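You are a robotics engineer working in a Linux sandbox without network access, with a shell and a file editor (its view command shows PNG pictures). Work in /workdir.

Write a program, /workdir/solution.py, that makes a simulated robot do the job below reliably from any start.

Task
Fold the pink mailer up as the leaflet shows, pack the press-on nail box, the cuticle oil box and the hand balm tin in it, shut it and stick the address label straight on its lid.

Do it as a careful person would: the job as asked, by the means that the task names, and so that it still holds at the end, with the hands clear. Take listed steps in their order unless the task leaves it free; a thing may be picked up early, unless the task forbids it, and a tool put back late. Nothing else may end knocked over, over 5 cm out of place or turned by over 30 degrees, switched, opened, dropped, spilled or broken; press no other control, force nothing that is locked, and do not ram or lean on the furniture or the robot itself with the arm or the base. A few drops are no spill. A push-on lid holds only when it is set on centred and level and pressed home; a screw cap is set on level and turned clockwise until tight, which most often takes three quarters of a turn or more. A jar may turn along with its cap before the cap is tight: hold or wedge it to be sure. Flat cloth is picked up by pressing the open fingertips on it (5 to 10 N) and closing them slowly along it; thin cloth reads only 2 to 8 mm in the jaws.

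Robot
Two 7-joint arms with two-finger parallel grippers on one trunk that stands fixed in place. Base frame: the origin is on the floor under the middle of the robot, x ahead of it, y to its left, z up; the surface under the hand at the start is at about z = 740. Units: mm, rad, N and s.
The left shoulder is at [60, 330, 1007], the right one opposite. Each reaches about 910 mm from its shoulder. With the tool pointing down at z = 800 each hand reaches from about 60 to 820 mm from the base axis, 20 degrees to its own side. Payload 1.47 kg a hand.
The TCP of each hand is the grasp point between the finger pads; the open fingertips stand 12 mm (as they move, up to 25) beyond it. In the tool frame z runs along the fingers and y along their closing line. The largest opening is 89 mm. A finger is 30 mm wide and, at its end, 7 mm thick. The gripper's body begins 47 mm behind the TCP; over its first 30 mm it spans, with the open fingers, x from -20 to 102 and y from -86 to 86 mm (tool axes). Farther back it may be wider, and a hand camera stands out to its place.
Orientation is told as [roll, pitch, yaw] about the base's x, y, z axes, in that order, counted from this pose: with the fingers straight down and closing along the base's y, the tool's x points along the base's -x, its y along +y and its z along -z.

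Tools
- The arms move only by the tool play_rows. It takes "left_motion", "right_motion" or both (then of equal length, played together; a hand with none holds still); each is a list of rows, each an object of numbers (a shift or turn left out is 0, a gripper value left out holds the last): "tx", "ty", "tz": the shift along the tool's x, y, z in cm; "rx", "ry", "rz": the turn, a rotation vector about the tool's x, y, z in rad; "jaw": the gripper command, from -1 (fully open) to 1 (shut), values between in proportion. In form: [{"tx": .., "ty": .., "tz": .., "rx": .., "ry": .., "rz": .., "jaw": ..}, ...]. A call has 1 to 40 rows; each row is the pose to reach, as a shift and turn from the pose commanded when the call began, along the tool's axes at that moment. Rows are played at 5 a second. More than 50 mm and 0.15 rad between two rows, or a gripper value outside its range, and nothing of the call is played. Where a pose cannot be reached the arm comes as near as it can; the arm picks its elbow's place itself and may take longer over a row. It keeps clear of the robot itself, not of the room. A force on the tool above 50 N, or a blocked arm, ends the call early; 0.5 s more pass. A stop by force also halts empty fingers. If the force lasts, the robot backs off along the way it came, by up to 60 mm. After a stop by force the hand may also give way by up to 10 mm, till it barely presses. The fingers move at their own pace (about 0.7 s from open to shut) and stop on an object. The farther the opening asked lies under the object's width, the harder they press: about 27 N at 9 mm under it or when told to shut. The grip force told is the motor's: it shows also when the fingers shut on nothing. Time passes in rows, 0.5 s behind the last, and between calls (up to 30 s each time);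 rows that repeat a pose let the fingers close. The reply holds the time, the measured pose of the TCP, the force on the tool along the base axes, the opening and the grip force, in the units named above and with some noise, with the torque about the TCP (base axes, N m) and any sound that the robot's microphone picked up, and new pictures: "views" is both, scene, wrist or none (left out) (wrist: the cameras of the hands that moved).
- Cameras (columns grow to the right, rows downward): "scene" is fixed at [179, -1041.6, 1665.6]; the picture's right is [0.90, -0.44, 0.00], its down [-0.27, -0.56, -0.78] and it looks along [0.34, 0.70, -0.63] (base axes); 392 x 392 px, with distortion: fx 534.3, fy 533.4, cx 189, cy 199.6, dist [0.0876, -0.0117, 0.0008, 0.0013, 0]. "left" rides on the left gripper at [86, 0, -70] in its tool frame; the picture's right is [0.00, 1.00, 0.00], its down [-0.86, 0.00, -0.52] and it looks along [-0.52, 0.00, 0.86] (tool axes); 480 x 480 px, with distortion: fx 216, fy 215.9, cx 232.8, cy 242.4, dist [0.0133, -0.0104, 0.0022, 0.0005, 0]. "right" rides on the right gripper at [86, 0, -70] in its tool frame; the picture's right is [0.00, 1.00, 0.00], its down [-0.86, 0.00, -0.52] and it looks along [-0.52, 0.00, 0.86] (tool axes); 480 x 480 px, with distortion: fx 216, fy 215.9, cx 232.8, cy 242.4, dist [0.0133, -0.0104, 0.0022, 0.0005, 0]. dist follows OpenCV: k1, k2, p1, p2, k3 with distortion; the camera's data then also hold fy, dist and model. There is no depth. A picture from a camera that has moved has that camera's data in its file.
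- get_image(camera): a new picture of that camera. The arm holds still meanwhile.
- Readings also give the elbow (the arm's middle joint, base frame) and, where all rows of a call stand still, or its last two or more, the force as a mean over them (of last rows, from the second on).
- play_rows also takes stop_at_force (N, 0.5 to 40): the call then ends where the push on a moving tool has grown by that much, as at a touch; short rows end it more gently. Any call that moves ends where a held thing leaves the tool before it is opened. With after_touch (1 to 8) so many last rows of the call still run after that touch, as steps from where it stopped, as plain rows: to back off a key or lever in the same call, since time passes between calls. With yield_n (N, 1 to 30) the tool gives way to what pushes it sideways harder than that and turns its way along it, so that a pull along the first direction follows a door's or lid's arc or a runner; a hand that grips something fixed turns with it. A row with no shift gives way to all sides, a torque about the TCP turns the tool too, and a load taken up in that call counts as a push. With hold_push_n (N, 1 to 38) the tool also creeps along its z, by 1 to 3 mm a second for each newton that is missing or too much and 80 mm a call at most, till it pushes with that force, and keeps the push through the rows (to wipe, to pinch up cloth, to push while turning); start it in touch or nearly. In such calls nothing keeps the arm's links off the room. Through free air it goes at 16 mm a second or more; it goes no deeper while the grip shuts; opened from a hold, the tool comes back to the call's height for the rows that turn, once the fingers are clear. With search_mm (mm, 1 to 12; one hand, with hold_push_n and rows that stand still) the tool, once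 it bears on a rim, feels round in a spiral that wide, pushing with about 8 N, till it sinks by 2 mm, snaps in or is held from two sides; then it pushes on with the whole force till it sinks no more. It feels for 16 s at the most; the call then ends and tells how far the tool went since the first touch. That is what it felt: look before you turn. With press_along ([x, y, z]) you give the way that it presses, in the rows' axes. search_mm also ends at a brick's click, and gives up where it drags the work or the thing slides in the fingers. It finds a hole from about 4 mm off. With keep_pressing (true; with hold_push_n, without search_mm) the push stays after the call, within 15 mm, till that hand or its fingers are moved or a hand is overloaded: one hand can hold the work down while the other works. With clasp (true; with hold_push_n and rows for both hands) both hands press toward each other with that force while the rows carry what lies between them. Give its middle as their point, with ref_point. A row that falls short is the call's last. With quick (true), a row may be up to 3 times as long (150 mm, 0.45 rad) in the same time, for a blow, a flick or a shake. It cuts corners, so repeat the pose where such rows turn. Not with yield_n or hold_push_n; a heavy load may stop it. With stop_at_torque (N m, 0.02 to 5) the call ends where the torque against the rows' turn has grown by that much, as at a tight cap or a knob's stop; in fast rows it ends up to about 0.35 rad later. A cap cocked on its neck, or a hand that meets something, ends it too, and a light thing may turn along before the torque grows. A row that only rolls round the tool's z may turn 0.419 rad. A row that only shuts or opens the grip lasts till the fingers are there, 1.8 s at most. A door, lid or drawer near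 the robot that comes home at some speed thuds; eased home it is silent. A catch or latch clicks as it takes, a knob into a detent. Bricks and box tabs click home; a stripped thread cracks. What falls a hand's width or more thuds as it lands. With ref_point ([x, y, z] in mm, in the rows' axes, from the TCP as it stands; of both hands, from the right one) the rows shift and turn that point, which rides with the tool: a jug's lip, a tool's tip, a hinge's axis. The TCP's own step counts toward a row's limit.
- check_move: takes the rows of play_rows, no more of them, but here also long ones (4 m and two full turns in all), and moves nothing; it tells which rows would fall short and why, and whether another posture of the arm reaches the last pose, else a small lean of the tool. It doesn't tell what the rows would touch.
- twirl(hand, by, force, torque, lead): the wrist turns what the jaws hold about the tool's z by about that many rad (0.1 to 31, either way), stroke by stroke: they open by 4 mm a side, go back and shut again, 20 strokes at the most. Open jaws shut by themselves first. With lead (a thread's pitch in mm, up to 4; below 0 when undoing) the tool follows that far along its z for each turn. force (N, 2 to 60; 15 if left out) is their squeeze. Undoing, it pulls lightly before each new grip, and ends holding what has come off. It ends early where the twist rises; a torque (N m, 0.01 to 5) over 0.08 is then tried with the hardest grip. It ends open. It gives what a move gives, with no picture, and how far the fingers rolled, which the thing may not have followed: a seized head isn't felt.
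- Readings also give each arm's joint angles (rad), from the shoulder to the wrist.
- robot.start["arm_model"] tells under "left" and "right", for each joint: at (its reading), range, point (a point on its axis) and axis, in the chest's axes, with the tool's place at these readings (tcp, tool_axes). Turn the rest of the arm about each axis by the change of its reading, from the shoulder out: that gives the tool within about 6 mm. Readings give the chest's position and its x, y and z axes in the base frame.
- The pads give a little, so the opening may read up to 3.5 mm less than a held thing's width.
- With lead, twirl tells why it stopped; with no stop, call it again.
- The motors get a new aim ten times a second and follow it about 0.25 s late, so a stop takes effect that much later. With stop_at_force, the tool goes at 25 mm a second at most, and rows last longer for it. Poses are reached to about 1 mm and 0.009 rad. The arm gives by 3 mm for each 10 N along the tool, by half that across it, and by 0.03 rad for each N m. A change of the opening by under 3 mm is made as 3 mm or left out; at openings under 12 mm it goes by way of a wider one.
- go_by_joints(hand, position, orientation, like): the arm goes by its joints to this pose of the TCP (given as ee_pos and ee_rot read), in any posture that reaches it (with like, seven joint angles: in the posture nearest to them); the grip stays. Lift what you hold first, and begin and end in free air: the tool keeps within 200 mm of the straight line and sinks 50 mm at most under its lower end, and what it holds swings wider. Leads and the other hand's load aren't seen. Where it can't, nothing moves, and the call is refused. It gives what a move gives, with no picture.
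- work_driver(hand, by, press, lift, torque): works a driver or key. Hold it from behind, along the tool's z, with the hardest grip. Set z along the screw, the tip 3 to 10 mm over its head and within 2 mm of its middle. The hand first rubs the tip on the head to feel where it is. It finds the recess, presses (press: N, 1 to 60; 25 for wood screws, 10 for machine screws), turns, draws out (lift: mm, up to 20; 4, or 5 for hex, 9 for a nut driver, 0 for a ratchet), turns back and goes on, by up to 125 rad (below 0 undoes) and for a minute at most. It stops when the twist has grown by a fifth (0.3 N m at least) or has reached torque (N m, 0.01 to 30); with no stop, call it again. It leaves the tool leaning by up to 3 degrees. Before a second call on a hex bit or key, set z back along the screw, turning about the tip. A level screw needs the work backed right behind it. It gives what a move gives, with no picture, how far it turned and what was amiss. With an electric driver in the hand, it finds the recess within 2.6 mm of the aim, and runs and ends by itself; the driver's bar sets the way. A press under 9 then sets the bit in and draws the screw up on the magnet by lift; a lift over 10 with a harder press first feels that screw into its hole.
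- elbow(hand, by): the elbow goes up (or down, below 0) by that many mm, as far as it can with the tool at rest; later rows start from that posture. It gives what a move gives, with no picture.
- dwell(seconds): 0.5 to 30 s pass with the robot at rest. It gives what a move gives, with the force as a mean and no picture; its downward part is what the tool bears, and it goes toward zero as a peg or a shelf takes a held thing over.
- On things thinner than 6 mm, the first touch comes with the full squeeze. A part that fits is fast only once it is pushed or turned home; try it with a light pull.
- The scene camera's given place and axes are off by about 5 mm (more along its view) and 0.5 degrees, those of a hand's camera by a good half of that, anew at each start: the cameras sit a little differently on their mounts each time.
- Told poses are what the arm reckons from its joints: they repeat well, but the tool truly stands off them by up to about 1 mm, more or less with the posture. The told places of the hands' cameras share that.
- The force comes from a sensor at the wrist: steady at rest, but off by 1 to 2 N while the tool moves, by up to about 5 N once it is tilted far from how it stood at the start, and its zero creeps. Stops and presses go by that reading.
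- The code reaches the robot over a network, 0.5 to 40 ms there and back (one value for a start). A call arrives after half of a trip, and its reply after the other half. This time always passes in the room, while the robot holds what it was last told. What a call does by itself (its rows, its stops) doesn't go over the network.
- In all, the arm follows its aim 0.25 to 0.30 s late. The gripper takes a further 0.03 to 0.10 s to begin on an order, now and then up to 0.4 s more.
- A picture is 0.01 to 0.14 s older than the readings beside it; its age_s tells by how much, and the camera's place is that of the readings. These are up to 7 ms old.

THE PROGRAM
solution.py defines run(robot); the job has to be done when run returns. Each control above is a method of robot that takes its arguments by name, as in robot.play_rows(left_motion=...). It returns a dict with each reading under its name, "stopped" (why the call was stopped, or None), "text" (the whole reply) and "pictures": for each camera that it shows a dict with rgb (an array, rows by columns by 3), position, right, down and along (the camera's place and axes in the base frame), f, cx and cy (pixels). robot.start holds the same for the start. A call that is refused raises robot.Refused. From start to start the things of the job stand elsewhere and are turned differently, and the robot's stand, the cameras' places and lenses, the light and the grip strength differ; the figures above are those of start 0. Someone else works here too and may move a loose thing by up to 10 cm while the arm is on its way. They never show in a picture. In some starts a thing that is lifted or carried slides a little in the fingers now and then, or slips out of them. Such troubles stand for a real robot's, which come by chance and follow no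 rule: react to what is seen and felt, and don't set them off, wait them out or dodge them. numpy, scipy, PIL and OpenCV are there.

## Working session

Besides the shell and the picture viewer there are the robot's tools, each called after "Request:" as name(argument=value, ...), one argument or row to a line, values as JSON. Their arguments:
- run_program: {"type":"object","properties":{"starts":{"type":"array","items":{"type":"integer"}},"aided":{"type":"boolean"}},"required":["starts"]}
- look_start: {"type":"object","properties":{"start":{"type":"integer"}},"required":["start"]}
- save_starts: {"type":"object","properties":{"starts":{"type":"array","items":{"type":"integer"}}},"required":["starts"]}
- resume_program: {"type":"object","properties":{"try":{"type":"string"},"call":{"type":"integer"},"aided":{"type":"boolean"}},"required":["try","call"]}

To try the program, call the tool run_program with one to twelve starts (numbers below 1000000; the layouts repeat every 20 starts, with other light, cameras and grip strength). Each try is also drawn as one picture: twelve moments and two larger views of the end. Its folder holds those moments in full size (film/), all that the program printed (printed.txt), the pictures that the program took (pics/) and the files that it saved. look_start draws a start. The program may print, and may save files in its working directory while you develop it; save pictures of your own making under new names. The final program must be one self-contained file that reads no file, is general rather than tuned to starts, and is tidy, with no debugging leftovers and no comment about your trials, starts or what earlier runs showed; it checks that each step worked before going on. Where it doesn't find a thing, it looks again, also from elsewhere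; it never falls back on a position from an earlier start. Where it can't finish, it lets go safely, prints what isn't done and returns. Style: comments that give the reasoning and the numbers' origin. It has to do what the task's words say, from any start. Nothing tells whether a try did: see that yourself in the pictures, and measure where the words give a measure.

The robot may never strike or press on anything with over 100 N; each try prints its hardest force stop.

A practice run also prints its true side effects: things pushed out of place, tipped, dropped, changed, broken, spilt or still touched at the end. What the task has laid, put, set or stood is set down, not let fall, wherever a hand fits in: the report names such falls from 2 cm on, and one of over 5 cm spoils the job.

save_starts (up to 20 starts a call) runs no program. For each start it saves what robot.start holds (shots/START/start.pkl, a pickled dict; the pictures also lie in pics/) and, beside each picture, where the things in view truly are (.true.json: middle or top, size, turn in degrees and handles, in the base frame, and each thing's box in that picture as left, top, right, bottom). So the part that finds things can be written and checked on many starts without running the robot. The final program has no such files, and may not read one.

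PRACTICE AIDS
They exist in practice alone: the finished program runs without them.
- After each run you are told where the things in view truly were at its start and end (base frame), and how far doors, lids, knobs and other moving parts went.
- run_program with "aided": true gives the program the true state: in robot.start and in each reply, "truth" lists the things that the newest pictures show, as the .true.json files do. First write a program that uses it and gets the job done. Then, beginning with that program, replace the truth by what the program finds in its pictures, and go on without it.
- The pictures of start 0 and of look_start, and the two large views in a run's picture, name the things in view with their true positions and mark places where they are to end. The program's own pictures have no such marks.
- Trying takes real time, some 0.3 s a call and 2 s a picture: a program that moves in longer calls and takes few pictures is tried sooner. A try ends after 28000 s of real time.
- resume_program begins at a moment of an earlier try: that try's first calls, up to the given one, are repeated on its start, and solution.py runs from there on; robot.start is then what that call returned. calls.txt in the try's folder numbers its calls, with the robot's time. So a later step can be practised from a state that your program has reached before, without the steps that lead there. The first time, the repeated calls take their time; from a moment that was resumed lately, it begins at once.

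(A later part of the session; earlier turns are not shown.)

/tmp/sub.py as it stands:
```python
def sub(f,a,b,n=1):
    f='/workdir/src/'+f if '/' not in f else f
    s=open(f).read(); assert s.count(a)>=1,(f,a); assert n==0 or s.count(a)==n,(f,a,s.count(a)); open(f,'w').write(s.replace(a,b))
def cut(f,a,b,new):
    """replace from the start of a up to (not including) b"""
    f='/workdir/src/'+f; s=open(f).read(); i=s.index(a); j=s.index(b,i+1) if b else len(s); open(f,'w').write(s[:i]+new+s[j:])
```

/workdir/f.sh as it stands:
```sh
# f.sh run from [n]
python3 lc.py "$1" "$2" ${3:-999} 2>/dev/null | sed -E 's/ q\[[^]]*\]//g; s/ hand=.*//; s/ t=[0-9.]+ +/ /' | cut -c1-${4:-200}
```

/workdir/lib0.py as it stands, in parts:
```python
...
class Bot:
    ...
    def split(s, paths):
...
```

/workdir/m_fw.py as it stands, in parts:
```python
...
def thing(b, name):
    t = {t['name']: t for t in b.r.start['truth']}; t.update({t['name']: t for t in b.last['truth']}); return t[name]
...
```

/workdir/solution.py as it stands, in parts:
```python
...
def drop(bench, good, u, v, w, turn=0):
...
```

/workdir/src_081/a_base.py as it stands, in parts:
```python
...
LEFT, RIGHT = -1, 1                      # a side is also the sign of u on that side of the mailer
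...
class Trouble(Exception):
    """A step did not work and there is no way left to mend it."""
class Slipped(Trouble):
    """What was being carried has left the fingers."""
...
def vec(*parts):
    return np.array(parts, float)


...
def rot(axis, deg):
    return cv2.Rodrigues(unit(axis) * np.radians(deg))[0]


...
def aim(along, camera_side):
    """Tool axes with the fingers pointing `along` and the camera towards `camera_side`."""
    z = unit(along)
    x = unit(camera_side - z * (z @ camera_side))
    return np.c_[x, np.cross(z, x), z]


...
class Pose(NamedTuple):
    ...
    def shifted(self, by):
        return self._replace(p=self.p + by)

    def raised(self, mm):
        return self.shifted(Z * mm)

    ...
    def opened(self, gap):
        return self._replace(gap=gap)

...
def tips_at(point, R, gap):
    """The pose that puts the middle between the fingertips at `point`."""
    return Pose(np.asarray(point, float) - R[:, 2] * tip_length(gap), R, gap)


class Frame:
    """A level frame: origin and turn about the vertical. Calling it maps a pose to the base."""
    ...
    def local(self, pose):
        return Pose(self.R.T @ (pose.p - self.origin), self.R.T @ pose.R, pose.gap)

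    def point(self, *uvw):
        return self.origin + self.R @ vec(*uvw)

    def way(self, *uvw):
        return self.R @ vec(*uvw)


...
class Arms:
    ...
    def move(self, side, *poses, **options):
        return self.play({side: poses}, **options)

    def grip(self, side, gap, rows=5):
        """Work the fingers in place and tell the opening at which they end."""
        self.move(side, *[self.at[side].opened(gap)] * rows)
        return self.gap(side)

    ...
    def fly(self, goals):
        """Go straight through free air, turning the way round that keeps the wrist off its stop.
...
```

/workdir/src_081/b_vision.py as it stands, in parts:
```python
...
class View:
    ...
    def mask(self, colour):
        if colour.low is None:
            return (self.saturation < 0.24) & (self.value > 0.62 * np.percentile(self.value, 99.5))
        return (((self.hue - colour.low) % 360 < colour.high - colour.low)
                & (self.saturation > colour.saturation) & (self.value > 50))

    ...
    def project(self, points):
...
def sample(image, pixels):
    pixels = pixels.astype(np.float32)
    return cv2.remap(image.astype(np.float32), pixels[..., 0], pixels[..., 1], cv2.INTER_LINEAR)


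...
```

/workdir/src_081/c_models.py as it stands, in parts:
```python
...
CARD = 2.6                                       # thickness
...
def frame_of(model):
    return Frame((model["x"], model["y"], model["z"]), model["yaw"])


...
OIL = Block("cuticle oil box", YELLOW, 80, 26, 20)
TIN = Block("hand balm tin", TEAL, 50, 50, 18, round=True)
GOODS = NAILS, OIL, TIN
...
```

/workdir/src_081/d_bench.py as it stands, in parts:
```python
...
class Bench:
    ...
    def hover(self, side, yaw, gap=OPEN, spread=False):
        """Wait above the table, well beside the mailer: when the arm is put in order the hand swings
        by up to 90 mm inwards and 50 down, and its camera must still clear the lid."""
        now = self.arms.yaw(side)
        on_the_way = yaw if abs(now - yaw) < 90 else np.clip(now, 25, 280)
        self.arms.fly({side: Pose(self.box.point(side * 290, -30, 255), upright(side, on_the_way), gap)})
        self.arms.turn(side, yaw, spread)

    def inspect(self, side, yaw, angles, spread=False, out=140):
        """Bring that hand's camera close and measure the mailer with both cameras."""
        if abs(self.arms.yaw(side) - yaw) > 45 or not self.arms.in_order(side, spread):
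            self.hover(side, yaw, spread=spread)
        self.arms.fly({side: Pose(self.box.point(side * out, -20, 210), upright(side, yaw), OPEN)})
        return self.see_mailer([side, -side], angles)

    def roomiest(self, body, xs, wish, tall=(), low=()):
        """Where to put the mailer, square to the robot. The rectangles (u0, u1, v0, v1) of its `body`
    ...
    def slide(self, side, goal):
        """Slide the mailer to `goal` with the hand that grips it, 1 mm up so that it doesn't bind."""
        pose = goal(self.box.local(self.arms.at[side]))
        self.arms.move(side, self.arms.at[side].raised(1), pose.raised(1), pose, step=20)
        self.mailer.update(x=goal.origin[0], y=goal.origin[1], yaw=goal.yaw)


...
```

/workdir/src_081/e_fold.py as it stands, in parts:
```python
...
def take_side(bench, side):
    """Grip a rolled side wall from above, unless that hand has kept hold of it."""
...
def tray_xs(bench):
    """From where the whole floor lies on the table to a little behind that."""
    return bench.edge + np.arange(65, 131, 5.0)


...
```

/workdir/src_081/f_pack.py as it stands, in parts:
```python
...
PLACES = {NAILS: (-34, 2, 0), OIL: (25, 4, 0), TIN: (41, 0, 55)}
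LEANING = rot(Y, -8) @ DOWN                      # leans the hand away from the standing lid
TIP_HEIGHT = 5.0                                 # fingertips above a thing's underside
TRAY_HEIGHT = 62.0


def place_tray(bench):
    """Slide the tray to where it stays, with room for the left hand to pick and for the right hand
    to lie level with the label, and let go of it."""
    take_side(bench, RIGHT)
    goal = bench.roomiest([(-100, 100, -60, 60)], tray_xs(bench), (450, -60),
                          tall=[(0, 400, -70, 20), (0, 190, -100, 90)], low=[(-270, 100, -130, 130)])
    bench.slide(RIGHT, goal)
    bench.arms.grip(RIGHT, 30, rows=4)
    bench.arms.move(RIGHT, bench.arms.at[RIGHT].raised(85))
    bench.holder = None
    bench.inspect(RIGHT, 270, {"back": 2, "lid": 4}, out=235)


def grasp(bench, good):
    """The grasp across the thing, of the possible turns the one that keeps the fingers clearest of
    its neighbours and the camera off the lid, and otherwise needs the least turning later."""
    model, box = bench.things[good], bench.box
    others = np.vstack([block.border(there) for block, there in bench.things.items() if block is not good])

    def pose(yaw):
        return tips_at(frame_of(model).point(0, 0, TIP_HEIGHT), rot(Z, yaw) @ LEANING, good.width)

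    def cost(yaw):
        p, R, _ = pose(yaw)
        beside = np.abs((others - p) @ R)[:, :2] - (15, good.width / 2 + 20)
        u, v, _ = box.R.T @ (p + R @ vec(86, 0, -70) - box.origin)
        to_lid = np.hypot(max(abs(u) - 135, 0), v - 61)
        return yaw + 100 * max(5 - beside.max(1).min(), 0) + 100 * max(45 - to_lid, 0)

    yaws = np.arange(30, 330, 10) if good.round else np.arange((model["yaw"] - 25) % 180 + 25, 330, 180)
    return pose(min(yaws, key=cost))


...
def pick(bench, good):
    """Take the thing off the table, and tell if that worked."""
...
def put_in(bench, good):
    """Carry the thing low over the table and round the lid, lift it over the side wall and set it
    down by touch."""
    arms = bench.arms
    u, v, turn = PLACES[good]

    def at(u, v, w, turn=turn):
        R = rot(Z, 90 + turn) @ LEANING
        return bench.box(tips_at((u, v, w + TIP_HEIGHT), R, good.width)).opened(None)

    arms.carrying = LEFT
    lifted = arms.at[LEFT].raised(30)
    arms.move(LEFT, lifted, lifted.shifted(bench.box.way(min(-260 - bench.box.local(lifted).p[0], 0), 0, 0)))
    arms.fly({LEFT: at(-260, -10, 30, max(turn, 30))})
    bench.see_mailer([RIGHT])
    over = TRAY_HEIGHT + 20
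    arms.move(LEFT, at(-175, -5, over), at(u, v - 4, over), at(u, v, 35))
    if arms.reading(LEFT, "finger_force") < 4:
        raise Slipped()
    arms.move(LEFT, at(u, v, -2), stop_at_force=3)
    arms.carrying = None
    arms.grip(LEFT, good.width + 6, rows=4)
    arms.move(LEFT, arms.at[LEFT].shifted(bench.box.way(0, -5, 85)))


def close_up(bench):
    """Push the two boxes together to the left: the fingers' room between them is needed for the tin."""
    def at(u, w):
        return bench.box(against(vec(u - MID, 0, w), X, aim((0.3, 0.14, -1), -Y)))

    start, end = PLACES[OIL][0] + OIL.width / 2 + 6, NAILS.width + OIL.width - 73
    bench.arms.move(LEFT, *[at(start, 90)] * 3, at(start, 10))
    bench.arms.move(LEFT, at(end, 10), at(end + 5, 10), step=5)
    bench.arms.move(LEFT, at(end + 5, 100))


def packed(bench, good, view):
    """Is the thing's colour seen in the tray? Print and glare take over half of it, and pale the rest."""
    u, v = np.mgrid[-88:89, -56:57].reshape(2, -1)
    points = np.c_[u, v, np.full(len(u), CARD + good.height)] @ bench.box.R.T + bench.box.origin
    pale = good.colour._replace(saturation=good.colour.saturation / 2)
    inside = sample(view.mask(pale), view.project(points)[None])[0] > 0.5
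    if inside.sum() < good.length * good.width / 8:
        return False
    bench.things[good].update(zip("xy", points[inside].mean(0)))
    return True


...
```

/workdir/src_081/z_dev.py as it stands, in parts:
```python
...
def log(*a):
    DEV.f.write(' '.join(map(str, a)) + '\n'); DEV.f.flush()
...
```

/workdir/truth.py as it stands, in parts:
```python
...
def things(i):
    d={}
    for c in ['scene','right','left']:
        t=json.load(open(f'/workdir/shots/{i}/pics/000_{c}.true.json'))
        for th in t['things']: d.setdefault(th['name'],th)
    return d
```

```bash
cd /workdir && cat sub_helpers.py; cp sub_helpers.py /tmp/sub.py; python3 - <<'E'
import sys; sys.path.insert(0,'/tmp')
from sub import *
cut('f_pack.py','def place_tray(bench):','def grasp(bench, good):','''def slide_tray(bench, *goals):
    """Slide the tray by its right wall to these places, one after the other, and let go of it."""
    take_side(bench, RIGHT)
    for goal in goals:
        bench.slide(RIGHT, goal)
    bench.arms.grip(RIGHT, 30, rows=4)
    bench.arms.move(RIGHT, bench.arms.at[RIGHT].raised(85))
    bench.holder = None
    bench.inspect(RIGHT, 270, {"back": 2, "lid": 4}, out=235)


def place_tray(bench):
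    """Where the tray stays, the left hand needs room to pick and the right one to lie level with the label."""
    slide_tray(bench, bench.roomiest([(-100, 100, -60, 60)], tray_xs(bench), (450, -60),
                                     tall=[(0, 400, -70, 20), (0, 190, -100, 90)], low=[(-270, 100, -130, 130)]))


def shove_clear(bench, good):
    """Beside the wall and under the lid's wing the hand has no room round a thing that has slipped or
    been pushed there. So the tray's wall is lined up with it and shoves it out to the picking side."""
    box = bench.box
    v = (frame_of(bench.things[good]).origin - box.origin) @ box.way(0, 1, 0)
    bench.hover(LEFT, 25)
    slide_tray(bench, *[Frame(box.point(u, np.clip(v, 0, 60), 0), box.yaw) for u in (0, -130)], box)
    bench.things[good].update(zip("xy", box.point(PICKING_U, v, 0)))


''')
s=open('src/f_pack.py').read()
s=s.replace('TRAY_HEIGHT = 62.0\n','TRAY_HEIGHT = 62.0\nPICKING_U = -260.0                               # from here outwards the hand may turn any way\n')
s=s.replace('min(-260 - bench.box.local(lifted).p[0], 0)','min(PICKING_U - bench.box.local(lifted).p[0], 0)').replace('at(-260, -10, 30','at(PICKING_U, -10, 30')
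i=s.index('def packed(bench')
s=s[:i]+'''def seen(bench, good, view, colour, area):
    """Is the thing's colour seen in that area? Print and glare take over half of it."""
    u, v = area.reshape(2, -1)
    points = np.c_[u, v, np.full(len(u), CARD + good.height)] @ bench.box.R.T + bench.box.origin
    inside = sample(view.mask(colour), view.project(points)[None])[0] > 0.5
    if inside.sum() < good.length * good.width / 8:
        return False
    bench.things[good].update(zip("xy", points[inside].mean(0)))
    return True


def pack(bench, good):
    """One attempt at packing a thing that lies free on the table."""
    arms = bench.arms
    bench.hover(LEFT, 25)
    try:
        if pick(bench, good):
            put_in(bench, good)
    except Slipped:
        # It lies somewhere back along the way. The tray and its side are looked at in any case.
        arms.carrying = None
        u, v, _ = bench.box.local(arms.at[LEFT]).p
        bench.things[good].update(zip("xy", bench.box.point(min(u, PICKING_U), v, 0)))
        arms.move(LEFT, arms.at[LEFT].raised(90))


def pack_goods(bench):
    angles = {"back": 2, "lid": 4}
    view = bench.inspect(LEFT, 25, angles)[0]
    for good in GOODS:
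        # In the tray a colour may be paled by glare; on the table pale yellow would pass for the wood.
        pale, attempts = good.colour._replace(saturation=good.colour.saturation / 2), 0
        while not seen(bench, good, view, pale, IN_TRAY):
            attempts += 1
            if attempts > 7:
                raise Trouble(f"the {good.name} could not be packed")
            if seen(bench, good, view, good.colour, BY_TRAY):
                shove_clear(bench, good)
            pack(bench, good)
            view = bench.inspect(LEFT, 25, angles)[0]
        if good is OIL and attempts:
            close_up(bench)
            view = bench.inspect(LEFT, 25, angles)[0]
'''
s=s.replace('PICKING_U = -260.0 ','IN_TRAY, BY_TRAY = np.mgrid[-88:89, -56:57], np.mgrid[-175:-100, -70:130]     # u and v, by the mm\nPICKING_U = -260.0 ')
open('src/f_pack.py','w').write(s)
E
sed -n 1,14p src/f_pack.py; grep -n "YELLOW\|WOOD\|PURPLE\|TEAL" src/b_vision.py
```

```text
def sub(f,a,b,n=1):
    f='/workdir/src/'+f if '/' not in f else f
    s=open(f).read(); assert s.count(a)>=1,(f,a); assert n==0 or s.count(a)==n,(f,a,s.count(a)); open(f,'w').write(s.replace(a,b))
def cut(f,a,b,new):
    """replace from the start of a up to (not including) b"""
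    f='/workdir/src/'+f; s=open(f).read(); i=s.index(a); j=s.index(b,i+1) if b else len(s); open(f,'w').write(s[:i]+new+s[j:])


# ---------------------------------------------------------------- packing
# The goods end side by side from u = -73 to 66, 10 mm clear of where the lid's wings come down. For
# each: u and v where it is lowered, and the hand's turn, which keeps it off the walls and the lid.

PLACES = {NAILS: (-34, 2, 0), OIL: (25, 4, 0), TIN: (41, 0, 55)}
LEANING = rot(Y, -8) @ DOWN                      # leans the hand away from the standing lid
TIP_HEIGHT = 5.0                                 # fingertips above a thing's underside
TRAY_HEIGHT = 62.0
IN_TRAY, BY_TRAY = np.mgrid[-88:89, -56:57], np.mgrid[-175:-100, -70:130]     # u and v, by the mm
PICKING_U = -260.0                               # from here outwards the hand may turn any way


16:WOOD_RGB, WOOD_IN_ANY_LIGHT = vec(1.325, 1, 0.72), Colour(14, 42, 0.25)
17:WOOD, WHITE = Colour(18, 37, 0.3), Colour()
18:PINK, PURPLE = Colour(-18, 17, 0.16), Colour(-110, -35, 0.22)
19:YELLOW, TEAL = Colour(36, 60, 0.52), Colour(135, 200, 0.2)
31:        wood = np.vstack([view.rgb[view.mask(WOOD_IN_ANY_LIGHT)] for view in views])
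33:            self.gains = self.gains * WOOD_RGB / np.median(wood / wood[:, 1:2], 0)
60:        return np.where(self.mask(colour), 1.0, -1.0 * self.mask(WOOD))
68:        own, wood = np.angle(self.chroma[region].sum()), np.radians((WOOD.low + WOOD.high) / 2)
163:    outer = sample(~own if colour.low is None else view.mask(WOOD) & ~own, lines) > 0.5
223:        silhouette, own, wood = view.silhouette(faces) > 0, view.mask(colour), view.mask(WOOD)
```

```bash
cd /workdir && python3 - <<'E'
import sys; sys.path.insert(0,'/tmp')
from sub import *
sub('f_pack.py','''            if seen(bench, good, view, good.colour, BY_TRAY):
                shove_clear(bench, good)
''','''            if good is TIN and attempts == 1:
                close_up(bench)
            if seen(bench, good, view, good.colour, BY_TRAY):
                shove_clear(bench, good)
''')
sub('f_pack.py','''        if good is OIL and attempts:
            close_up(bench)
            view = bench.inspect(LEFT, 25, angles)[0]
''','')
sub('f_pack.py','''    bench.arms.move(LEFT, *[at(start, 90)] * 3, at(start, 10))
    bench.arms.move(LEFT, at(end, 10), at(end + 5, 10), step=5)
    bench.arms.move(LEFT, at(end + 5, 100))
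''','''    bench.arms.move(LEFT, *[at(start, 90)] * 3, at(start, 60))
    # A box that has slipped into the tray may lie in the fingers' way.
    if not bench.arms.move(LEFT, at(start, 10), stop_at_force=4):
        bench.arms.move(LEFT, at(end, 10), at(end + 5, 10), step=5)
    bench.arms.move(LEFT, bench.arms.at[LEFT].raised(90))
''')
E
cat > exp.py <<'E'
DROPS = eval(open('/workdir/drops.txt').read()) if False else #DROPS
_put_in = put_in
def put_in(bench, good):
    key = good.name.split()[-2]
    if not DROPS.get(key): return _put_in(bench, good)
    where = DROPS[key].pop(0); arms = bench.arms; u, v, turn = PLACES[good]
    def at(u, v, w, turn=turn):
        return bench.box(tips_at((u, v, w + TIP_HEIGHT), rot(Z, 90 + turn) @ LEANING, good.width)).opened(None)
    lifted = arms.at[LEFT].raised(30)
    arms.move(LEFT, lifted, lifted.shifted(bench.box.way(min(-260 - bench.box.local(lifted).p[0], 0), 0, 0)))
    arms.fly({LEFT: at(-260, -10, 30, max(turn, 30))})
    arms.move(LEFT, at(-175, -5, 82), at(where, -4, 82))
    arms.grip(LEFT, good.width + 14)
    log('DROPPED', key, where)
    raise Slipped()
_seen = seen
def seen(bench, good, view, colour, area):
    r = _seen(bench, good, view, colour, area); t = DEV.truth[good.name]
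    log('SEEN', good.name, 'in' if area is IN_TRAY else 'by', r, bench.box.R.T @ (vec(*t['centre']) - bench.box.origin), t['yaw'], t['tilt'])
    return r
E
cp exp.py exp_drop.py
cat > drop.sh <<'E'
# drop.sh "dict" mk-args
sed "1s/.*/DROPS = $1/" exp_drop.py > exp.py; shift; python3 mk.py exp "$@"
E
sh drop.sh "{'nail': [-130], 'oil': [-118], 'balm': [-128]}" last=9 082_start144 8
```

```text
/workdir/runs/082_start144 call 165
```

Request:
resume_program(
  try="082_start144",
  call=165,
  aided=true,
)

```text
start 144: the program ran to its end; ended at 579 s after 174 calls; force stops 0; side effects: none; picture: runs/087_start144/film.png
truly, at the start (base frame, mm): pink mailer middle [552.0, -115.0, 741.0], turned -78.0 degrees; press-on nail box middle [544.0, 143.0, 748.0], turned 173.0 degrees; pink mailer inside top [555.0, -114.0, 743.0], turned -78.0 degrees; cuticle oil box middle [630.0, 234.0, 750.0], turned -120.0 degrees; hand balm tin middle [706.0, 119.0, 749.0], turned -99.0 degrees; address label middle [558.0, -429.0, 815.0], turned -95.0 degrees; pink mailer front wall middle [465.0, -133.0, 741.0], turned to 0.0 degrees (shut 90.0, open 0.0); pink mailer right front ear middle [491.0, -251.0, 741.0], turned to -0.0 degrees (shut 90.0, open 0.0); pink mailer right outer wall middle [578.0, -240.0, 741.0], turned to -0.0 degrees (shut 90.0, open 0.0); pink mailer left inner wall middle [512.0, 74.0, 741.0], turned to 0.0 degrees (shut 90.0, open 0.0); pink mailer left wall top middle [518.0, 43.0, 741.0], turned to 0.0 degrees (shut 90.0, open 0.0); pink mailer right wall top middle [585.0, -272.0, 741.0], turned to 0.0 degrees (shut 90.0, open 0.0); pink mailer left front ear middle [441.0, -14.0, 741.0], turned to -0.0 degrees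 (shut 90.0, open 0.0); pink mailer left outer wall middle [525.0, 11.0, 741.0], turned to -0.0 degrees (shut 90.0, open 0.0); pink mailer right inner wall middle [591.0, -304.0, 741.0], turned to 0.0 degrees (shut 90.0, open 0.0); pink mailer left back ear middle [612.0, 22.0, 741.0], turned to 0.0 degrees (shut 90.0, open 0.0)
truly, at the end (base frame, mm): pink mailer middle [449.0, -165.0, 741.0], turned -90.0 degrees; press-on nail box middle [453.0, -116.0, 751.0], turned 179.0 degrees; pink mailer inside top [453.0, -165.0, 743.0], turned -90.0 degrees; cuticle oil box middle [457.0, -155.0, 753.0], turned -1.0 degrees; hand balm tin middle [449.0, -206.0, 752.0], turned -54.0 degrees; address label middle [558.0, -429.0, 815.0], turned -95.0 degrees; pink mailer left lid wing middle [514.0, -57.0, 859.0], turned to 0.1 degrees (shut 90.0, open 0.0); pink mailer left wall top middle [449.0, -70.0, 801.0], turned to 85.8 degrees (shut 90.0, open 0.0); pink mailer tuck flap middle [520.0, -165.0, 941.0], turned to 1.2 degrees (shut 90.0, open 0.0); pink mailer right lid wing middle [514.0, -274.0, 859.0], turned to -1.1 degrees (shut 90.0, open 0.0); pink mailer left outer wall middle [449.0, -67.0, 771.0], turned to 89.5 degrees (shut 90.0, open 0.0); pink mailer left inner wall middle [449.0, -74.0, 772.0], turned to 93.5 degrees (shut 90.0, open 0.0); pink mailer lid middle [513.0, -165.0, 858.0], turned to -4.3 degrees (shut 90.0, open 0.0); pink mailer left front ear middle [416.0, -70.0, 770.0], turned to 89.5 degrees (shut 90.0, open 0.0); pink mailer left back ear middle [482.0, -70.0, 770.0], turned to 89.5 degrees (shut 90.0, open 0.0); pink mailer right wall top middle [449.0, -260.0, 801.0], turned to 88.0 degrees (shut 90.0, open 0.0)
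truly, parts that move: pink mailer front wall turns from 90 (shut) to 0 (open) degrees: 0 at the start, 0 to 89.5 on the way, 89.5 at the end; pink mailer right front ear turns from 90 (shut) to 0 (open) degrees: -0 at the start, -0 to 89.5 on the way, 89.5 at the end; pink mailer right outer wall turns from 90 (shut) to 0 (open) degrees: -0 at the start, -0 to 89.9 on the way, 89.5 at the end; pink mailer left inner wall turns from 90 (shut) to 0 (open) degrees: 0 at the start, 0 to 93.5 on the way, 93.5 at the end; pink mailer left wall top turns from 90 (shut) to 0 (open) degrees: 0 at the start, 0 to 85.8 on the way, 85.8 at the end; pink mailer right wall top turns from 90 (shut) to 0 (open) degrees: 0 at the start, 0 to 88.8 on the way, 88 at the end; pink mailer left front ear turns from 90 (shut) to 0 (open) degrees: -0 at the start, -0 to 89.5 on the way, 89.5 at the end; pink mailer left outer wall turns from 90 (shut) to 0 (open) degrees: -0 at the start, -0 to 89.5 on the way, 89.5 at the end
ENOUGH
```

```bash
cd /workdir && sh f.sh 087_144 "==== STEP 8" 400 200 | grep "SEEN\|DROPPED\|TROUB\|shove_clear.*slide:\|!!\|close_up"
```

```text
SEEN press-on nail box in False [-339.8  102.1    7.5] 140.0 0
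SEEN press-on nail box by False [-339.8  102.1    7.5] 140.0 0
SEEN press-on nail box in False [-340.   102.8    7.5] 140.0 0
SEEN press-on nail box by False [-340.   102.8    7.5] 140.0 0
#188 put_in:1774/grip l5  !! heard: thud |l[440 -39 850] F[1 0 0] w65.5/0
DROPPED nail -130
SEEN press-on nail box in False [-128.6   -4.9    7.5] -1.0 0
SEEN press-on nail box by True [-128.6   -4.9    7.5] -1.0 0
#222 put_in:1309 l1 stop_at_force=3 !! stopped in row 1 (left hand): touch |l[447 -135 771] F[1 0 0] w51.2/13 T (447 -168 741 -90 0)
SEEN press-on nail box in True [-32.4   1.9  10.5] -180.0 0
SEEN cuticle oil box in False [-401.6  181.4    9.5] -120.0 0
SEEN cuticle oil box by False [-401.6  181.4    9.5] -120.0 0
DROPPED oil -118
SEEN cuticle oil box in False [-130.    -4.1    9.5] 174.0 0
SEEN cuticle oil box by True [-130.    -4.1    9.5] 174.0 0
SEEN cuticle oil box in False [-242.6   -9.2    9.5] 180.0 0
SEEN cuticle oil box by False [-242.6   -9.2    9.5] 180.0 0
#280 put_in:1309 l1 stop_at_force=3 !! stopped in row 1 (left hand): touch |l[451 -193 773] F[1 0 0] w25.5/15
SEEN cuticle oil box in True [26.5  6.1 12.5] 0.0 0
SEEN hand balm tin in False [-286.4  256.1    8.5] -99.0 0
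#286 close_up:1321 l8   |l[445 -218 823] F[1 0 0] w0.0/23
#287 close_up:1323 l2 stop_at_force=4  |l[446 -218 773] F[1 0 0] w0.0/23
#288 close_up:1324 l9   |l[446 -184 773] F[1 0 0] w0.0/22
#289 close_up:1325 l2   |l[446 -183 863] F[1 0 0] w0.0/23
SEEN hand balm tin by False [-286.4  256.1    8.5] -99.0 0
DROPPED balm -128
SEEN hand balm tin in False [-128.4   13.5    8.5] -70.0 0
SEEN hand balm tin by True [-128.4   13.5    8.5] -70.0 0
#334 put_in:1309 l1 stop_at_force=3 !! stopped in row 1 (left hand): touch |l[448 -208 771] F[1 0 1] w49.6/18
SEEN hand balm tin in True [41.5 -0.5 11.5] -54.0 0
```

```bash
cd /workdir && sh drop.sh "{'oil': [-74], 'balm': [-20]}" last=11 082_start144 8
```

```text
/workdir/runs/082_start144 call 165
```

Request:
resume_program(
  try="082_start144",
  call=165,
  aided=true,
)

```text
start 144: the program ran to its end; ended at 571 s after 158 calls; force stops 0; side effects: no oil was dropped, not set down; no balm was dropped, not set down; cuticle oil box was let fall 8 cm into its place; hand balm tin was let fall 6 cm into its place; picture: runs/088_start144/film.png
truly, at the start (base frame, mm): pink mailer middle [552.0, -115.0, 741.0], turned -78.0 degrees; press-on nail box middle [544.0, 143.0, 748.0], turned 173.0 degrees; pink mailer inside top [555.0, -114.0, 743.0], turned -78.0 degrees; cuticle oil box middle [630.0, 234.0, 750.0], turned -120.0 degrees; hand balm tin middle [706.0, 119.0, 749.0], turned -99.0 degrees; address label middle [558.0, -429.0, 815.0], turned -95.0 degrees; pink mailer front wall middle [465.0, -133.0, 741.0], turned to 0.0 degrees (shut 90.0, open 0.0); pink mailer right front ear middle [491.0, -251.0, 741.0], turned to -0.0 degrees (shut 90.0, open 0.0); pink mailer right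 outer wall middle [578.0, -240.0, 741.0], turned to -0.0 degrees (shut 90.0, open 0.0); pink mailer left inner wall middle [512.0, 74.0, 741.0], turned to 0.0 degrees (shut 90.0, open 0.0); pink mailer left wall top middle [518.0, 43.0, 741.0], turned to 0.0 degrees (shut 90.0, open 0.0); pink mailer right wall top middle [585.0, -272.0, 741.0], turned to 0.0 degrees (shut 90.0, open 0.0); pink mailer left front ear middle [441.0, -14.0, 741.0], turned to -0.0 degrees (shut 90.0, open 0.0); pink mailer left outer wall middle [525.0, 11.0, 741.0], turned to -0.0 degrees (shut 90.0, open 0.0); pink mailer right inner wall middle [591.0, -304.0, 741.0], turned to 0.0 degrees (shut 90.0, open 0.0); pink mailer left back ear middle [612.0, 22.0, 741.0], turned to 0.0 degrees (shut 90.0, open 0.0)
truly, at the end (base frame, mm): pink mailer middle [451.0, -172.0, 741.0], turned -88.0 degrees; press-on nail box middle [446.0, -138.0, 751.0], turned 2.0 degrees; cuticle oil box middle [435.0, -96.0, 753.0], turned -178.0 degrees; hand balm tin middle [437.0, -151.0, 769.0], turned -84.0 degrees; address label middle [558.0, -429.0, 815.0], turned -95.0 degrees; pink mailer left lid wing middle [449.0, -85.0, 825.0], turned to 91.4 degrees (shut 90.0, open 0.0); pink mailer right lid wing middle [455.0, -254.0, 825.0], turned to 103.1 degrees (shut 90.0, open 0.0); pink mailer right wall top middle [455.0, -267.0, 801.0], turned to 88.2 degrees (shut 90.0, open 0.0); pink mailer left wall top middle [448.0, -77.0, 801.0], turned to 85.8 degrees (shut 90.0, open 0.0); label feeder middle [609.0, -434.0, 777.0], turned -95.0 degrees; pink mailer right outer wall middle [455.0, -270.0, 771.0], turned to 89.5 degrees (shut 90.0, open 0.0); pink mailer left outer wall middle [448.0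, -73.0, 771.0], turned to 89.5 degrees (shut 90.0, open 0.0); pink mailer right inner wall middle [455.0, -263.0, 772.0], turned to 91.1 degrees (shut 90.0, open 0.0); pink mailer tuck flap middle [404.0, -174.0, 865.0], turned to 75.5 degrees (shut 90.0, open 0.0); pink mailer lid middle [467.0, -171.0, 840.0], turned to 45.8 degrees (shut 90.0, open 0.0); pink mailer front wall middle [392.0, -174.0, 771.0], turned to 89.4 degrees (shut 90.0, open 0.0)
truly, parts that move: pink mailer front wall turns from 90 (shut) to 0 (open) degrees: 0 at the start, 0 to 89.4 on the way, 89.4 at the end; pink mailer right front ear turns from 90 (shut) to 0 (open) degrees: -0 at the start, -0 to 89.5 on the way, 89.5 at the end; pink mailer right outer wall turns from 90 (shut) to 0 (open) degrees: -0 at the start, -0 to 89.5 on the way, 89.5 at the end; pink mailer left inner wall turns from 90 (shut) to 0 (open) degrees: 0 at the start, 0 to 93.5 on the way, 93.5 at the end; pink mailer left wall top turns from 90 (shut) to 0 (open) degrees: 0 at the start, 0 to 85.8 on the way, 85.8 at the end; pink mailer right wall top turns from 90 (shut) to 0 (open) degrees: 0 at the start, 0 to 88.2 on the way, 88.2 at the end; pink mailer left front ear turns from 90 (shut) to 0 (open) degrees: -0 at the start, -0 to 89.5 on the way, 89.5 at the end; pink mailer left outer wall turns from 90 (shut) to 0 (open) degrees: -0 at the start, -0 to 89.5 on the way, 89.5 at the end
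TROUBLE in 10 call 281
Could not shut the lid: the lid stood on a wall.
TROUBLE in 10 call 298
Could not shut the lid: the lid stood on a wall.
TROUBLE in 10 call 317
Could not shut the lid: the lid stood on a wall.
Not done: shut the lid, lay the label on, press the label down.
END
```

```bash
cd /workdir && sh f.sh 088_144 "==== STEP 8" 400 200 | grep "SEEN.* True\|DROPPED\|TROUB\|!!\|close_up"; sh f.sh 088_144 "==== STEP 10" 60 200
```

```text
#189 put_in:1309 l1 stop_at_force=3 !! stopped in row 1 (left hand): touch |l[448 -136 771] F[1 0 0] w51.2/12 T BW=89.2
SEEN press-on nail box in True [-32.7   4.3  10.5] 0.0 0
#204 put_in:1774/grip l5  !! heard: thud |l[440 -95 851] F[1 0 0] w40.0/0
DROPPED oil -74
SEEN cuticle oil box in True [-73.4  -5.1  12.5] -178.0 0
#209 close_up:1321 l8   |l[444 -220 823] F[0 0 0] w0.0/22
#210 close_up:1323 l2 stop_at_force=4  |l[444 -220 773] F[0 0 0] w0.0/23
#211 close_up:1324 l9   |l[444 -186 773] F[1 0 0] w0.0/23
#212 close_up:1325 l2   |l[444 -185 863] F[1 0 0] w0.0/23
DROPPED balm -20
SEEN hand balm tin in True [-18.8  -7.   28.5] -84.0 0
#280 shut_lid:1538 r11 stop_at_force=15 !! stopped in row 11 (right hand): touch |r[417 -182 829] F[-1 0 6] w65.2/8 T BW=91.1 LLW=91.9 L=75.9 TF=105.4 (440 -173 741 -90 0)
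TROUBLE the lid stood on a wall
#297 shut_lid:1538 r11 stop_at_force=15 !! stopped in row 9 (right hand): touch |r[414 -182 833] F[-1 0 5] w64.1/2 T BW=91.3 LLW=91.8 L=76.2 TF=81.1 (443 -172 741 -90 0)
TROUBLE the lid stood on a wall
#316 shut_lid:1538 r11 stop_at_force=15 !! stopped in row 8 (right hand): touch |r[416 -183 833] F[-1 -1 5] w63.6/2 T BW=91.3 LLW=91.4 L=76.2 TF=81.4 (445 -172 741 -89 0)
TROUBLE the lid stood on a wall
==== STEP 10 shut the lid call 272
#273 shut_lid:1526/hover/fly l7   |l[418 122 996] F[1 0 0] w88.8/0 |r[533 -322 928] F[1 2 0] w45.6/0 T BW=90.3 L=-3.7 RBE=89.5 RFE=89.5 RIW=91.1 RLW=103.4 ROW=89.5 RWT=88.2 TF=75.5 (451 -171 741 -90 0
#274 shut_lid:1527/inspect/fly r7   |r[427 -309 950] F[0 0 0] w88.5/0 T FW=89.4
FIT pink mailer agree 696 like 0.97 [0.98, 0.97] x=452.2 y=-170.8 yaw=-89.6 back=89.5 lid=-2.4 flap=78.0 wing-1=95.5 wing+1=100.1 ERR [1.2 0.2 0.4]
#277 shut_lid:1534 r2   |r[426 -309 1000] F[0 0 0] w88.5/0 T LLW=92.1 LWT=85.8
#278 shut_lid:1535/fly r5   |r[506 -181 979] F[2 1 0] w80.4/0 T LBE=89.5
#279 shut_lid:1537 r24   |r[433 -182 836] F[-1 1 4] w69.2/3 T BW=91.3 LLW=92.0 L=64.5 RLW=103.2 TF=113.1 (449 -172 741 -90 0)
#280 shut_lid:1538 r11 stop_at_force=15 !! stopped in row 11 (right hand): touch |r[417 -182 829] F[-1 0 6] w65.2/8 T BW=91.1 LLW=91.9 L=75.9 TF=105.4 (440 -173 741 -90 0)
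#281 shut_lid:1541 r14   |r[506 -180 960] F[1 2 0] w88.8/0 T BW=90.8 L=41.2 TF=75.6 (443 -172 741 -90 0)
TROUBLE the lid stood on a wall
#284 clear_hands:764/hover/fly l1   |l[420 119 996] F[1 0 0] w88.8/0 T LIW=93.5
#285 clear_hands:764/hover/fly r7   |r[424 -461 996] F[0 0 0] w88.8/0 T LOW=89.5
SEARCH pink mailer score 0.81 moved [-9. -3.] ERR [ 0.2 -1.8  0.4] ([443.0, -172.0, 741.0], 0)
SEARCH pink mailer score 0.75 moved [-6.  3.] ERR [3.2 4.2 0.4] ([443.0, -172.0, 741.0], 0)
SEARCH pink mailer score 0.88 moved [0. 3.] ERR [0.2 1.2 0.4] ([443.0, -172.0, 741.0], 0)
SEARCH pink mailer score 0.84 moved [3. 3.] ERR [3.2 1.2 0.4] ([443.0, -172.0, 741.0], 0)
FIT pink mailer agree 636 like 0.98 [0.98, 0.98] x=444.1 y=-172.2 yaw=-89.4 front=87.7 back=90.9 lid=41.4 ERR [ 1.1 -0.2  0.6]
==== STEP 10 shut the lid call 289
#290 shut_lid:1526/hover/fly l1   |l[411 117 995] F[1 0 0] w88.8/0
#291 shut_lid:1527/inspect/fly r4   |r[426 -312 950] F[1 0 0] w88.8/0
FIT pink mailer agree 723 like 0.98 [0.98, 0.99] x=444.2 y=-171.8 yaw=-89.4 back=91.0 lid=41.0 flap=75.7 wing-1=95.7 wing+1=100.2 ERR [1.2 0.2 0.6]
#294 shut_lid:1534 r2   |r[427 -312 1000] F[0 0 0] w88.8/0
#295 shut_lid:1535/fly r4   |r[428 -182 941] F[1 1 0] w61.9/0
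#296 shut_lid:1537 r16   |r[426 -182 834] F[0 1 3] w69.7/1 T L=74.6 RLW=103.1 TF=75.2 (457 -171 741 -89 0)
#297 shut_lid:1538 r11 stop_at_force=15 !! stopped in row 9 (right hand): touch |r[414 -182 833] F[-1 0 5] w64.1/2 T BW=91.3 LLW=91.8 L=76.2 TF=81.1 (443 -172 741 -90 0)
#298 shut_lid:1541 r9   |r[428 -181 926] F[1 1 0] w88.8/0 T BW=91.1 L=44.7 TF=75.5 (448 -172 741 -89 0)
TROUBLE the lid stood on a wall
#301 clear_hands:764/hover/fly l1  
#302 clear_hands:762/grip r4  
#303 clear_hands:763 r2   |r[441 -181 994] F[1 1 0] w88.8/0
#304 clear_hands:764/hover/fly r7   |r[415 -463 995] F[0 0 0] w88.8/0
SEARCH pink mailer score 0.90 moved [3. 3.] ERR [-0.8  3.2 -0.4] ([448.0, -172.0, 741.0], 0)
SEARCH pink mailer score 0.85 moved [6. 3.] ERR [ 2.2  3.2 -0.4] ([448.0, -172.0, 741.0], 0)
SEARCH pink mailer score 0.91 moved [ 0. -3.] ERR [-0.8  0.2 -0.4] ([448.0, -172.0, 741.0], 0)
SEARCH pink mailer score 0.85 moved [3. 0.] ERR [ 2.2  3.2 -0.4] ([448.0, -172.0, 741.0], 0)
FIT pink mailer agree 759 like 0.98 [0.99, 0.97] x=446.4 y=-171.2 yaw=-89.1 front=90.5 back=89.1 lid=46.9 ERR [-1.6  0.8 -0.1]
==== STEP 10 shut the lid call 308
#309 shut_lid:1526/hover/fly l1  
#310 shut_lid:1527/inspect/fly r4   |r[429 -312 950] F[0 0 0] w88.8/0
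FIT pink mailer agree 609 like 0.91 [0.88, 0.99] x=446.7 y=-171.2 yaw=-89.0 back=89.6 lid=46.3 flap=75.1 wing-1=96.3 wing+1=100.5 ERR [-1.3  0.8 -0. ]
#313 shut_lid:1534 r2   |r[428 -311 1001] F[0 0 0] w88.8/0
#314 shut_lid:1535/fly r4   |r[422 -183 933] F[0 0 0] w64.1/0
#315 shut_lid:1537 r16   |r[428 -183 834] F[0 1 3] w69.7/0 T BW=90.9 L=75.2 TF=75.2 (459 -171 741 -89 0)
#316 shut_lid:1538 r11 stop_at_force=15 !! stopped in row 8 (right hand): touch |r[416 -183 833] F[-1 -1 5] w63.6/2 T BW=91.3 LLW=91.4 L=76.2 TF=81.4 (445 -172 741 -89 0)
#317 shut_lid:1541 r8   |r[423 -181 918] F[1 0 0] w88.8/0 T BW=91.1 L=45.8 TF=75.5 (451 -172 741 -88 0)
TROUBLE the lid stood on a wall
#320 clear_hands:764/hover/fly l1  
#321 clear_hands:762/grip r4  
#322 clear_hands:763 r2   |r[433 -181 987] F[0 1 0] w88.8/0
#323 clear_hands:764/hover/fly r7   |r[422 -461 994] F[0 0 0] w88.8/0
```

```bash
cd /workdir && python3 - <<'E'
import sys; sys.path.insert(0,'/tmp')
from sub import *
cut('f_pack.py','def seen(bench','def pack(bench','''def patch(bench, good, view, colour, area):
    """The points (u, v) of that area which show the thing's colour, or None if they are too few to be
    the thing. Print and glare take over half of it."""
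    points = np.c_[area.reshape(2, -1).T, np.full(area[0].size, CARD + good.height)]
    shown = sample(view.mask(colour), view.project(points @ bench.box.R.T + bench.box.origin)[None])[0] > 0.5
    if shown.sum() < good.length * good.width / 8:
        return None
    bench.things[good].update(zip("xy", bench.box.point(*points[shown].mean(0))))
    return points[shown, :2]


def outmost(points):
    """How far a patch reaches towards a side wall, stray points aside."""
    return np.percentile(np.abs(points[:, 0]), 98)


def draw_in(bench, points):
    """A thing that has slipped into the tray may lie against a side wall, where the lid's wing would
    stand on it. No finger fits behind it, so it is drawn inwards under the fingertips."""
    arms, (u, v) = bench.arms, points.mean(0)
    side = np.sign(u)
    over = bench.box(tips_at((np.clip(u, -70, 70), np.clip(v, -25, 25), 60), aim((0.3 * side, 0.14, -1), -Y), 0))
    arms.move(LEFT, *[over.raised(30)] * 3, over)
    if arms.move(LEFT, over.raised(-48), stop_at_force=2):
        arms.move(LEFT, arms.at[LEFT].shifted(bench.box.way(side * (68 - outmost(points)), 0, 0)),
                  step=4, hold_push_n=3)
    arms.move(LEFT, arms.at[LEFT].raised(90))


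''')
cut('f_pack.py','def pack_goods(bench',None,'''def pack_goods(bench):
    angles = {"back": 2, "lid": 4}
    view = bench.inspect(LEFT, 25, angles)[0]
    for good in GOODS:
        # In the tray glare pales a colour; on the table pale yellow would pass for the wood.
        pale = good.colour._replace(saturation=good.colour.saturation / 2)
        for attempt in range(9):
            inside = patch(bench, good, view, pale, IN_TRAY)
            if inside is None:
                if good is TIN and not attempt:
                    close_up(bench)
                if patch(bench, good, view, good.colour, BY_TRAY) is not None:
                    shove_clear(bench, good)
                pack(bench, good)
            elif outmost(inside) > 80:                   # the wings come down at u = 86
                draw_in(bench, inside)
            else:
                break
            view = bench.inspect(LEFT, 25, angles)[0]
        else:
            raise Trouble(f"the {good.name} could not be packed")
''')
s=open('exp_drop.py').read()
s=s[:s.index('_seen = seen')]+'''_patch = patch
def patch(bench, good, view, colour, area):
    r = _patch(bench, good, view, colour, area); t = DEV.truth[good.name]
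    log('SEEN', good.name, 'in' if area is IN_TRAY else 'by', r is not None and ('True', r.mean(0), round(outmost(r))), bench.box.R.T @ (vec(*t['centre']) - bench.box.origin), t['yaw'], t['tilt'])
    return r
'''
open('exp_drop.py','w').write(s)
E
sh drop.sh "{'nail': [-62], 'oil': [-76], 'balm': [-66]}" last=11 082_start144 8
```

```text
/workdir/runs/082_start144 call 165
```

Request:
resume_program(
  try="082_start144",
  call=165,
  aided=true,
)

```text
start 144: the program ran to its end; ended at 522 s after 158 calls; force stops 0; side effects: no nails was dropped, not set down; press-on nail box was let fall 8 cm into its place; picture: runs/089_start144/film.png
truly, at the start (base frame, mm): pink mailer middle [552.0, -115.0, 741.0], turned -78.0 degrees; press-on nail box middle [544.0, 143.0, 748.0], turned 173.0 degrees; pink mailer inside top [555.0, -114.0, 743.0], turned -78.0 degrees; cuticle oil box middle [630.0, 234.0, 750.0], turned -120.0 degrees; hand balm tin middle [706.0, 119.0, 749.0], turned -99.0 degrees; address label middle [558.0, -429.0, 815.0], turned -95.0 degrees; pink mailer front wall middle [465.0, -133.0, 741.0], turned to 0.0 degrees (shut 90.0, open 0.0); pink mailer right front ear middle [491.0, -251.0, 741.0], turned to -0.0 degrees (shut 90.0, open 0.0); pink mailer right outer wall middle [578.0, -240.0, 741.0], turned to -0.0 degrees (shut 90.0, open 0.0); pink mailer left inner wall middle [512.0, 74.0, 741.0], turned to 0.0 degrees (shut 90.0, open 0.0); pink mailer left wall top middle [518.0, 43.0, 741.0], turned to 0.0 degrees (shut 90.0, open 0.0); pink mailer right wall top middle [585.0, -272.0, 741.0], turned to 0.0 degrees (shut 90.0, open 0.0); pink mailer left front ear middle [441.0, -14.0, 741.0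], turned to -0.0 degrees (shut 90.0, open 0.0); pink mailer left outer wall middle [525.0, 11.0, 741.0], turned to -0.0 degrees (shut 90.0, open 0.0); pink mailer right inner wall middle [591.0, -304.0, 741.0], turned to 0.0 degrees (shut 90.0, open 0.0); pink mailer left back ear middle [612.0, 22.0, 741.0], turned to 0.0 degrees (shut 90.0, open 0.0)
truly, at the end (base frame, mm): pink mailer middle [462.0, -269.0, 741.0], turned -87.0 degrees; press-on nail box middle [456.0, -207.0, 751.0], turned 3.0 degrees; pink mailer inside top [466.0, -269.0, 743.0], turned -87.0 degrees; cuticle oil box middle [630.0, 234.0, 750.0], turned -120.0 degrees; hand balm tin middle [706.0, 119.0, 749.0], turned -99.0 degrees; address label middle [558.0, -429.0, 815.0], turned -95.0 degrees; pink mailer left wall top middle [458.0, -174.0, 801.0], turned to 85.8 degrees (shut 90.0, open 0.0); pink mailer left inner wall middle [458.0, -178.0, 772.0], turned to 93.5 degrees (shut 90.0, open 0.0); pink mailer left outer wall middle [458.0, -171.0, 771.0], turned to 89.5 degrees (shut 90.0, open 0.0); pink mailer left front ear middle [425.0, -176.0, 770.0], turned to 89.5 degrees (shut 90.0, open 0.0); pink mailer left back ear middle [491.0, -173.0, 770.0], turned to 89.5 degrees (shut 90.0, open 0.0); pink mailer front wall middle [403.0, -272.0, 771.0], turned to 89.4 degrees (shut 90.0, open 0.0); pink mailer back wall middle [522.0, -266.0, 771.0], turned to 89.4 degrees (shut 90.0, open 0.0); pink mailer lid middle [526.0, -266.0, 858.0], turned to -3.0 degrees (shut 90.0, open 0.0); pink mailer left lid wing middle [520.0, -158.0, 859.0], turned to 0.1 degrees (shut 90.0, open 0.0); pink mailer right wall top middle [467.0, -364.0, 801.0], turned to 88.2 degrees (shut 90.0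, open 0.0)
truly, parts that move: pink mailer front wall turns from 90 (shut) to 0 (open) degrees: 0 at the start, 0 to 89.4 on the way, 89.4 at the end; pink mailer right front ear turns from 90 (shut) to 0 (open) degrees: -0 at the start, -0 to 89.5 on the way, 89.5 at the end; pink mailer right outer wall turns from 90 (shut) to 0 (open) degrees: -0 at the start, -0 to 89.5 on the way, 89.5 at the end; pink mailer left inner wall turns from 90 (shut) to 0 (open) degrees: 0 at the start, 0 to 93.5 on the way, 93.5 at the end; pink mailer left wall top turns from 90 (shut) to 0 (open) degrees: 0 at the start, 0 to 85.8 on the way, 85.8 at the end; pink mailer right wall top turns from 90 (shut) to 0 (open) degrees: 0 at the start, 0 to 88.2 on the way, 88.2 at the end; pink mailer left front ear turns from 90 (shut) to 0 (open) degrees: -0 at the start, -0 to 89.5 on the way, 89.5 at the end; pink mailer left outer wall turns from 90 (shut) to 0 (open) degrees: -0 at the start, -0 to 89.5 on the way, 89.5 at the end
TROUBLE in 8 call 241
Could not pack the goods: the press-on nail box could not be packed.
TROUBLE in 8 call 301
Could not pack the goods: a pose was out of reach.
TROUBLE in 8 call 318
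Could not pack the goods: a pose was out of reach.
Not done: pack the goods, fold the lid's flaps, shut the lid, lay the label on, press the label down.
END
```

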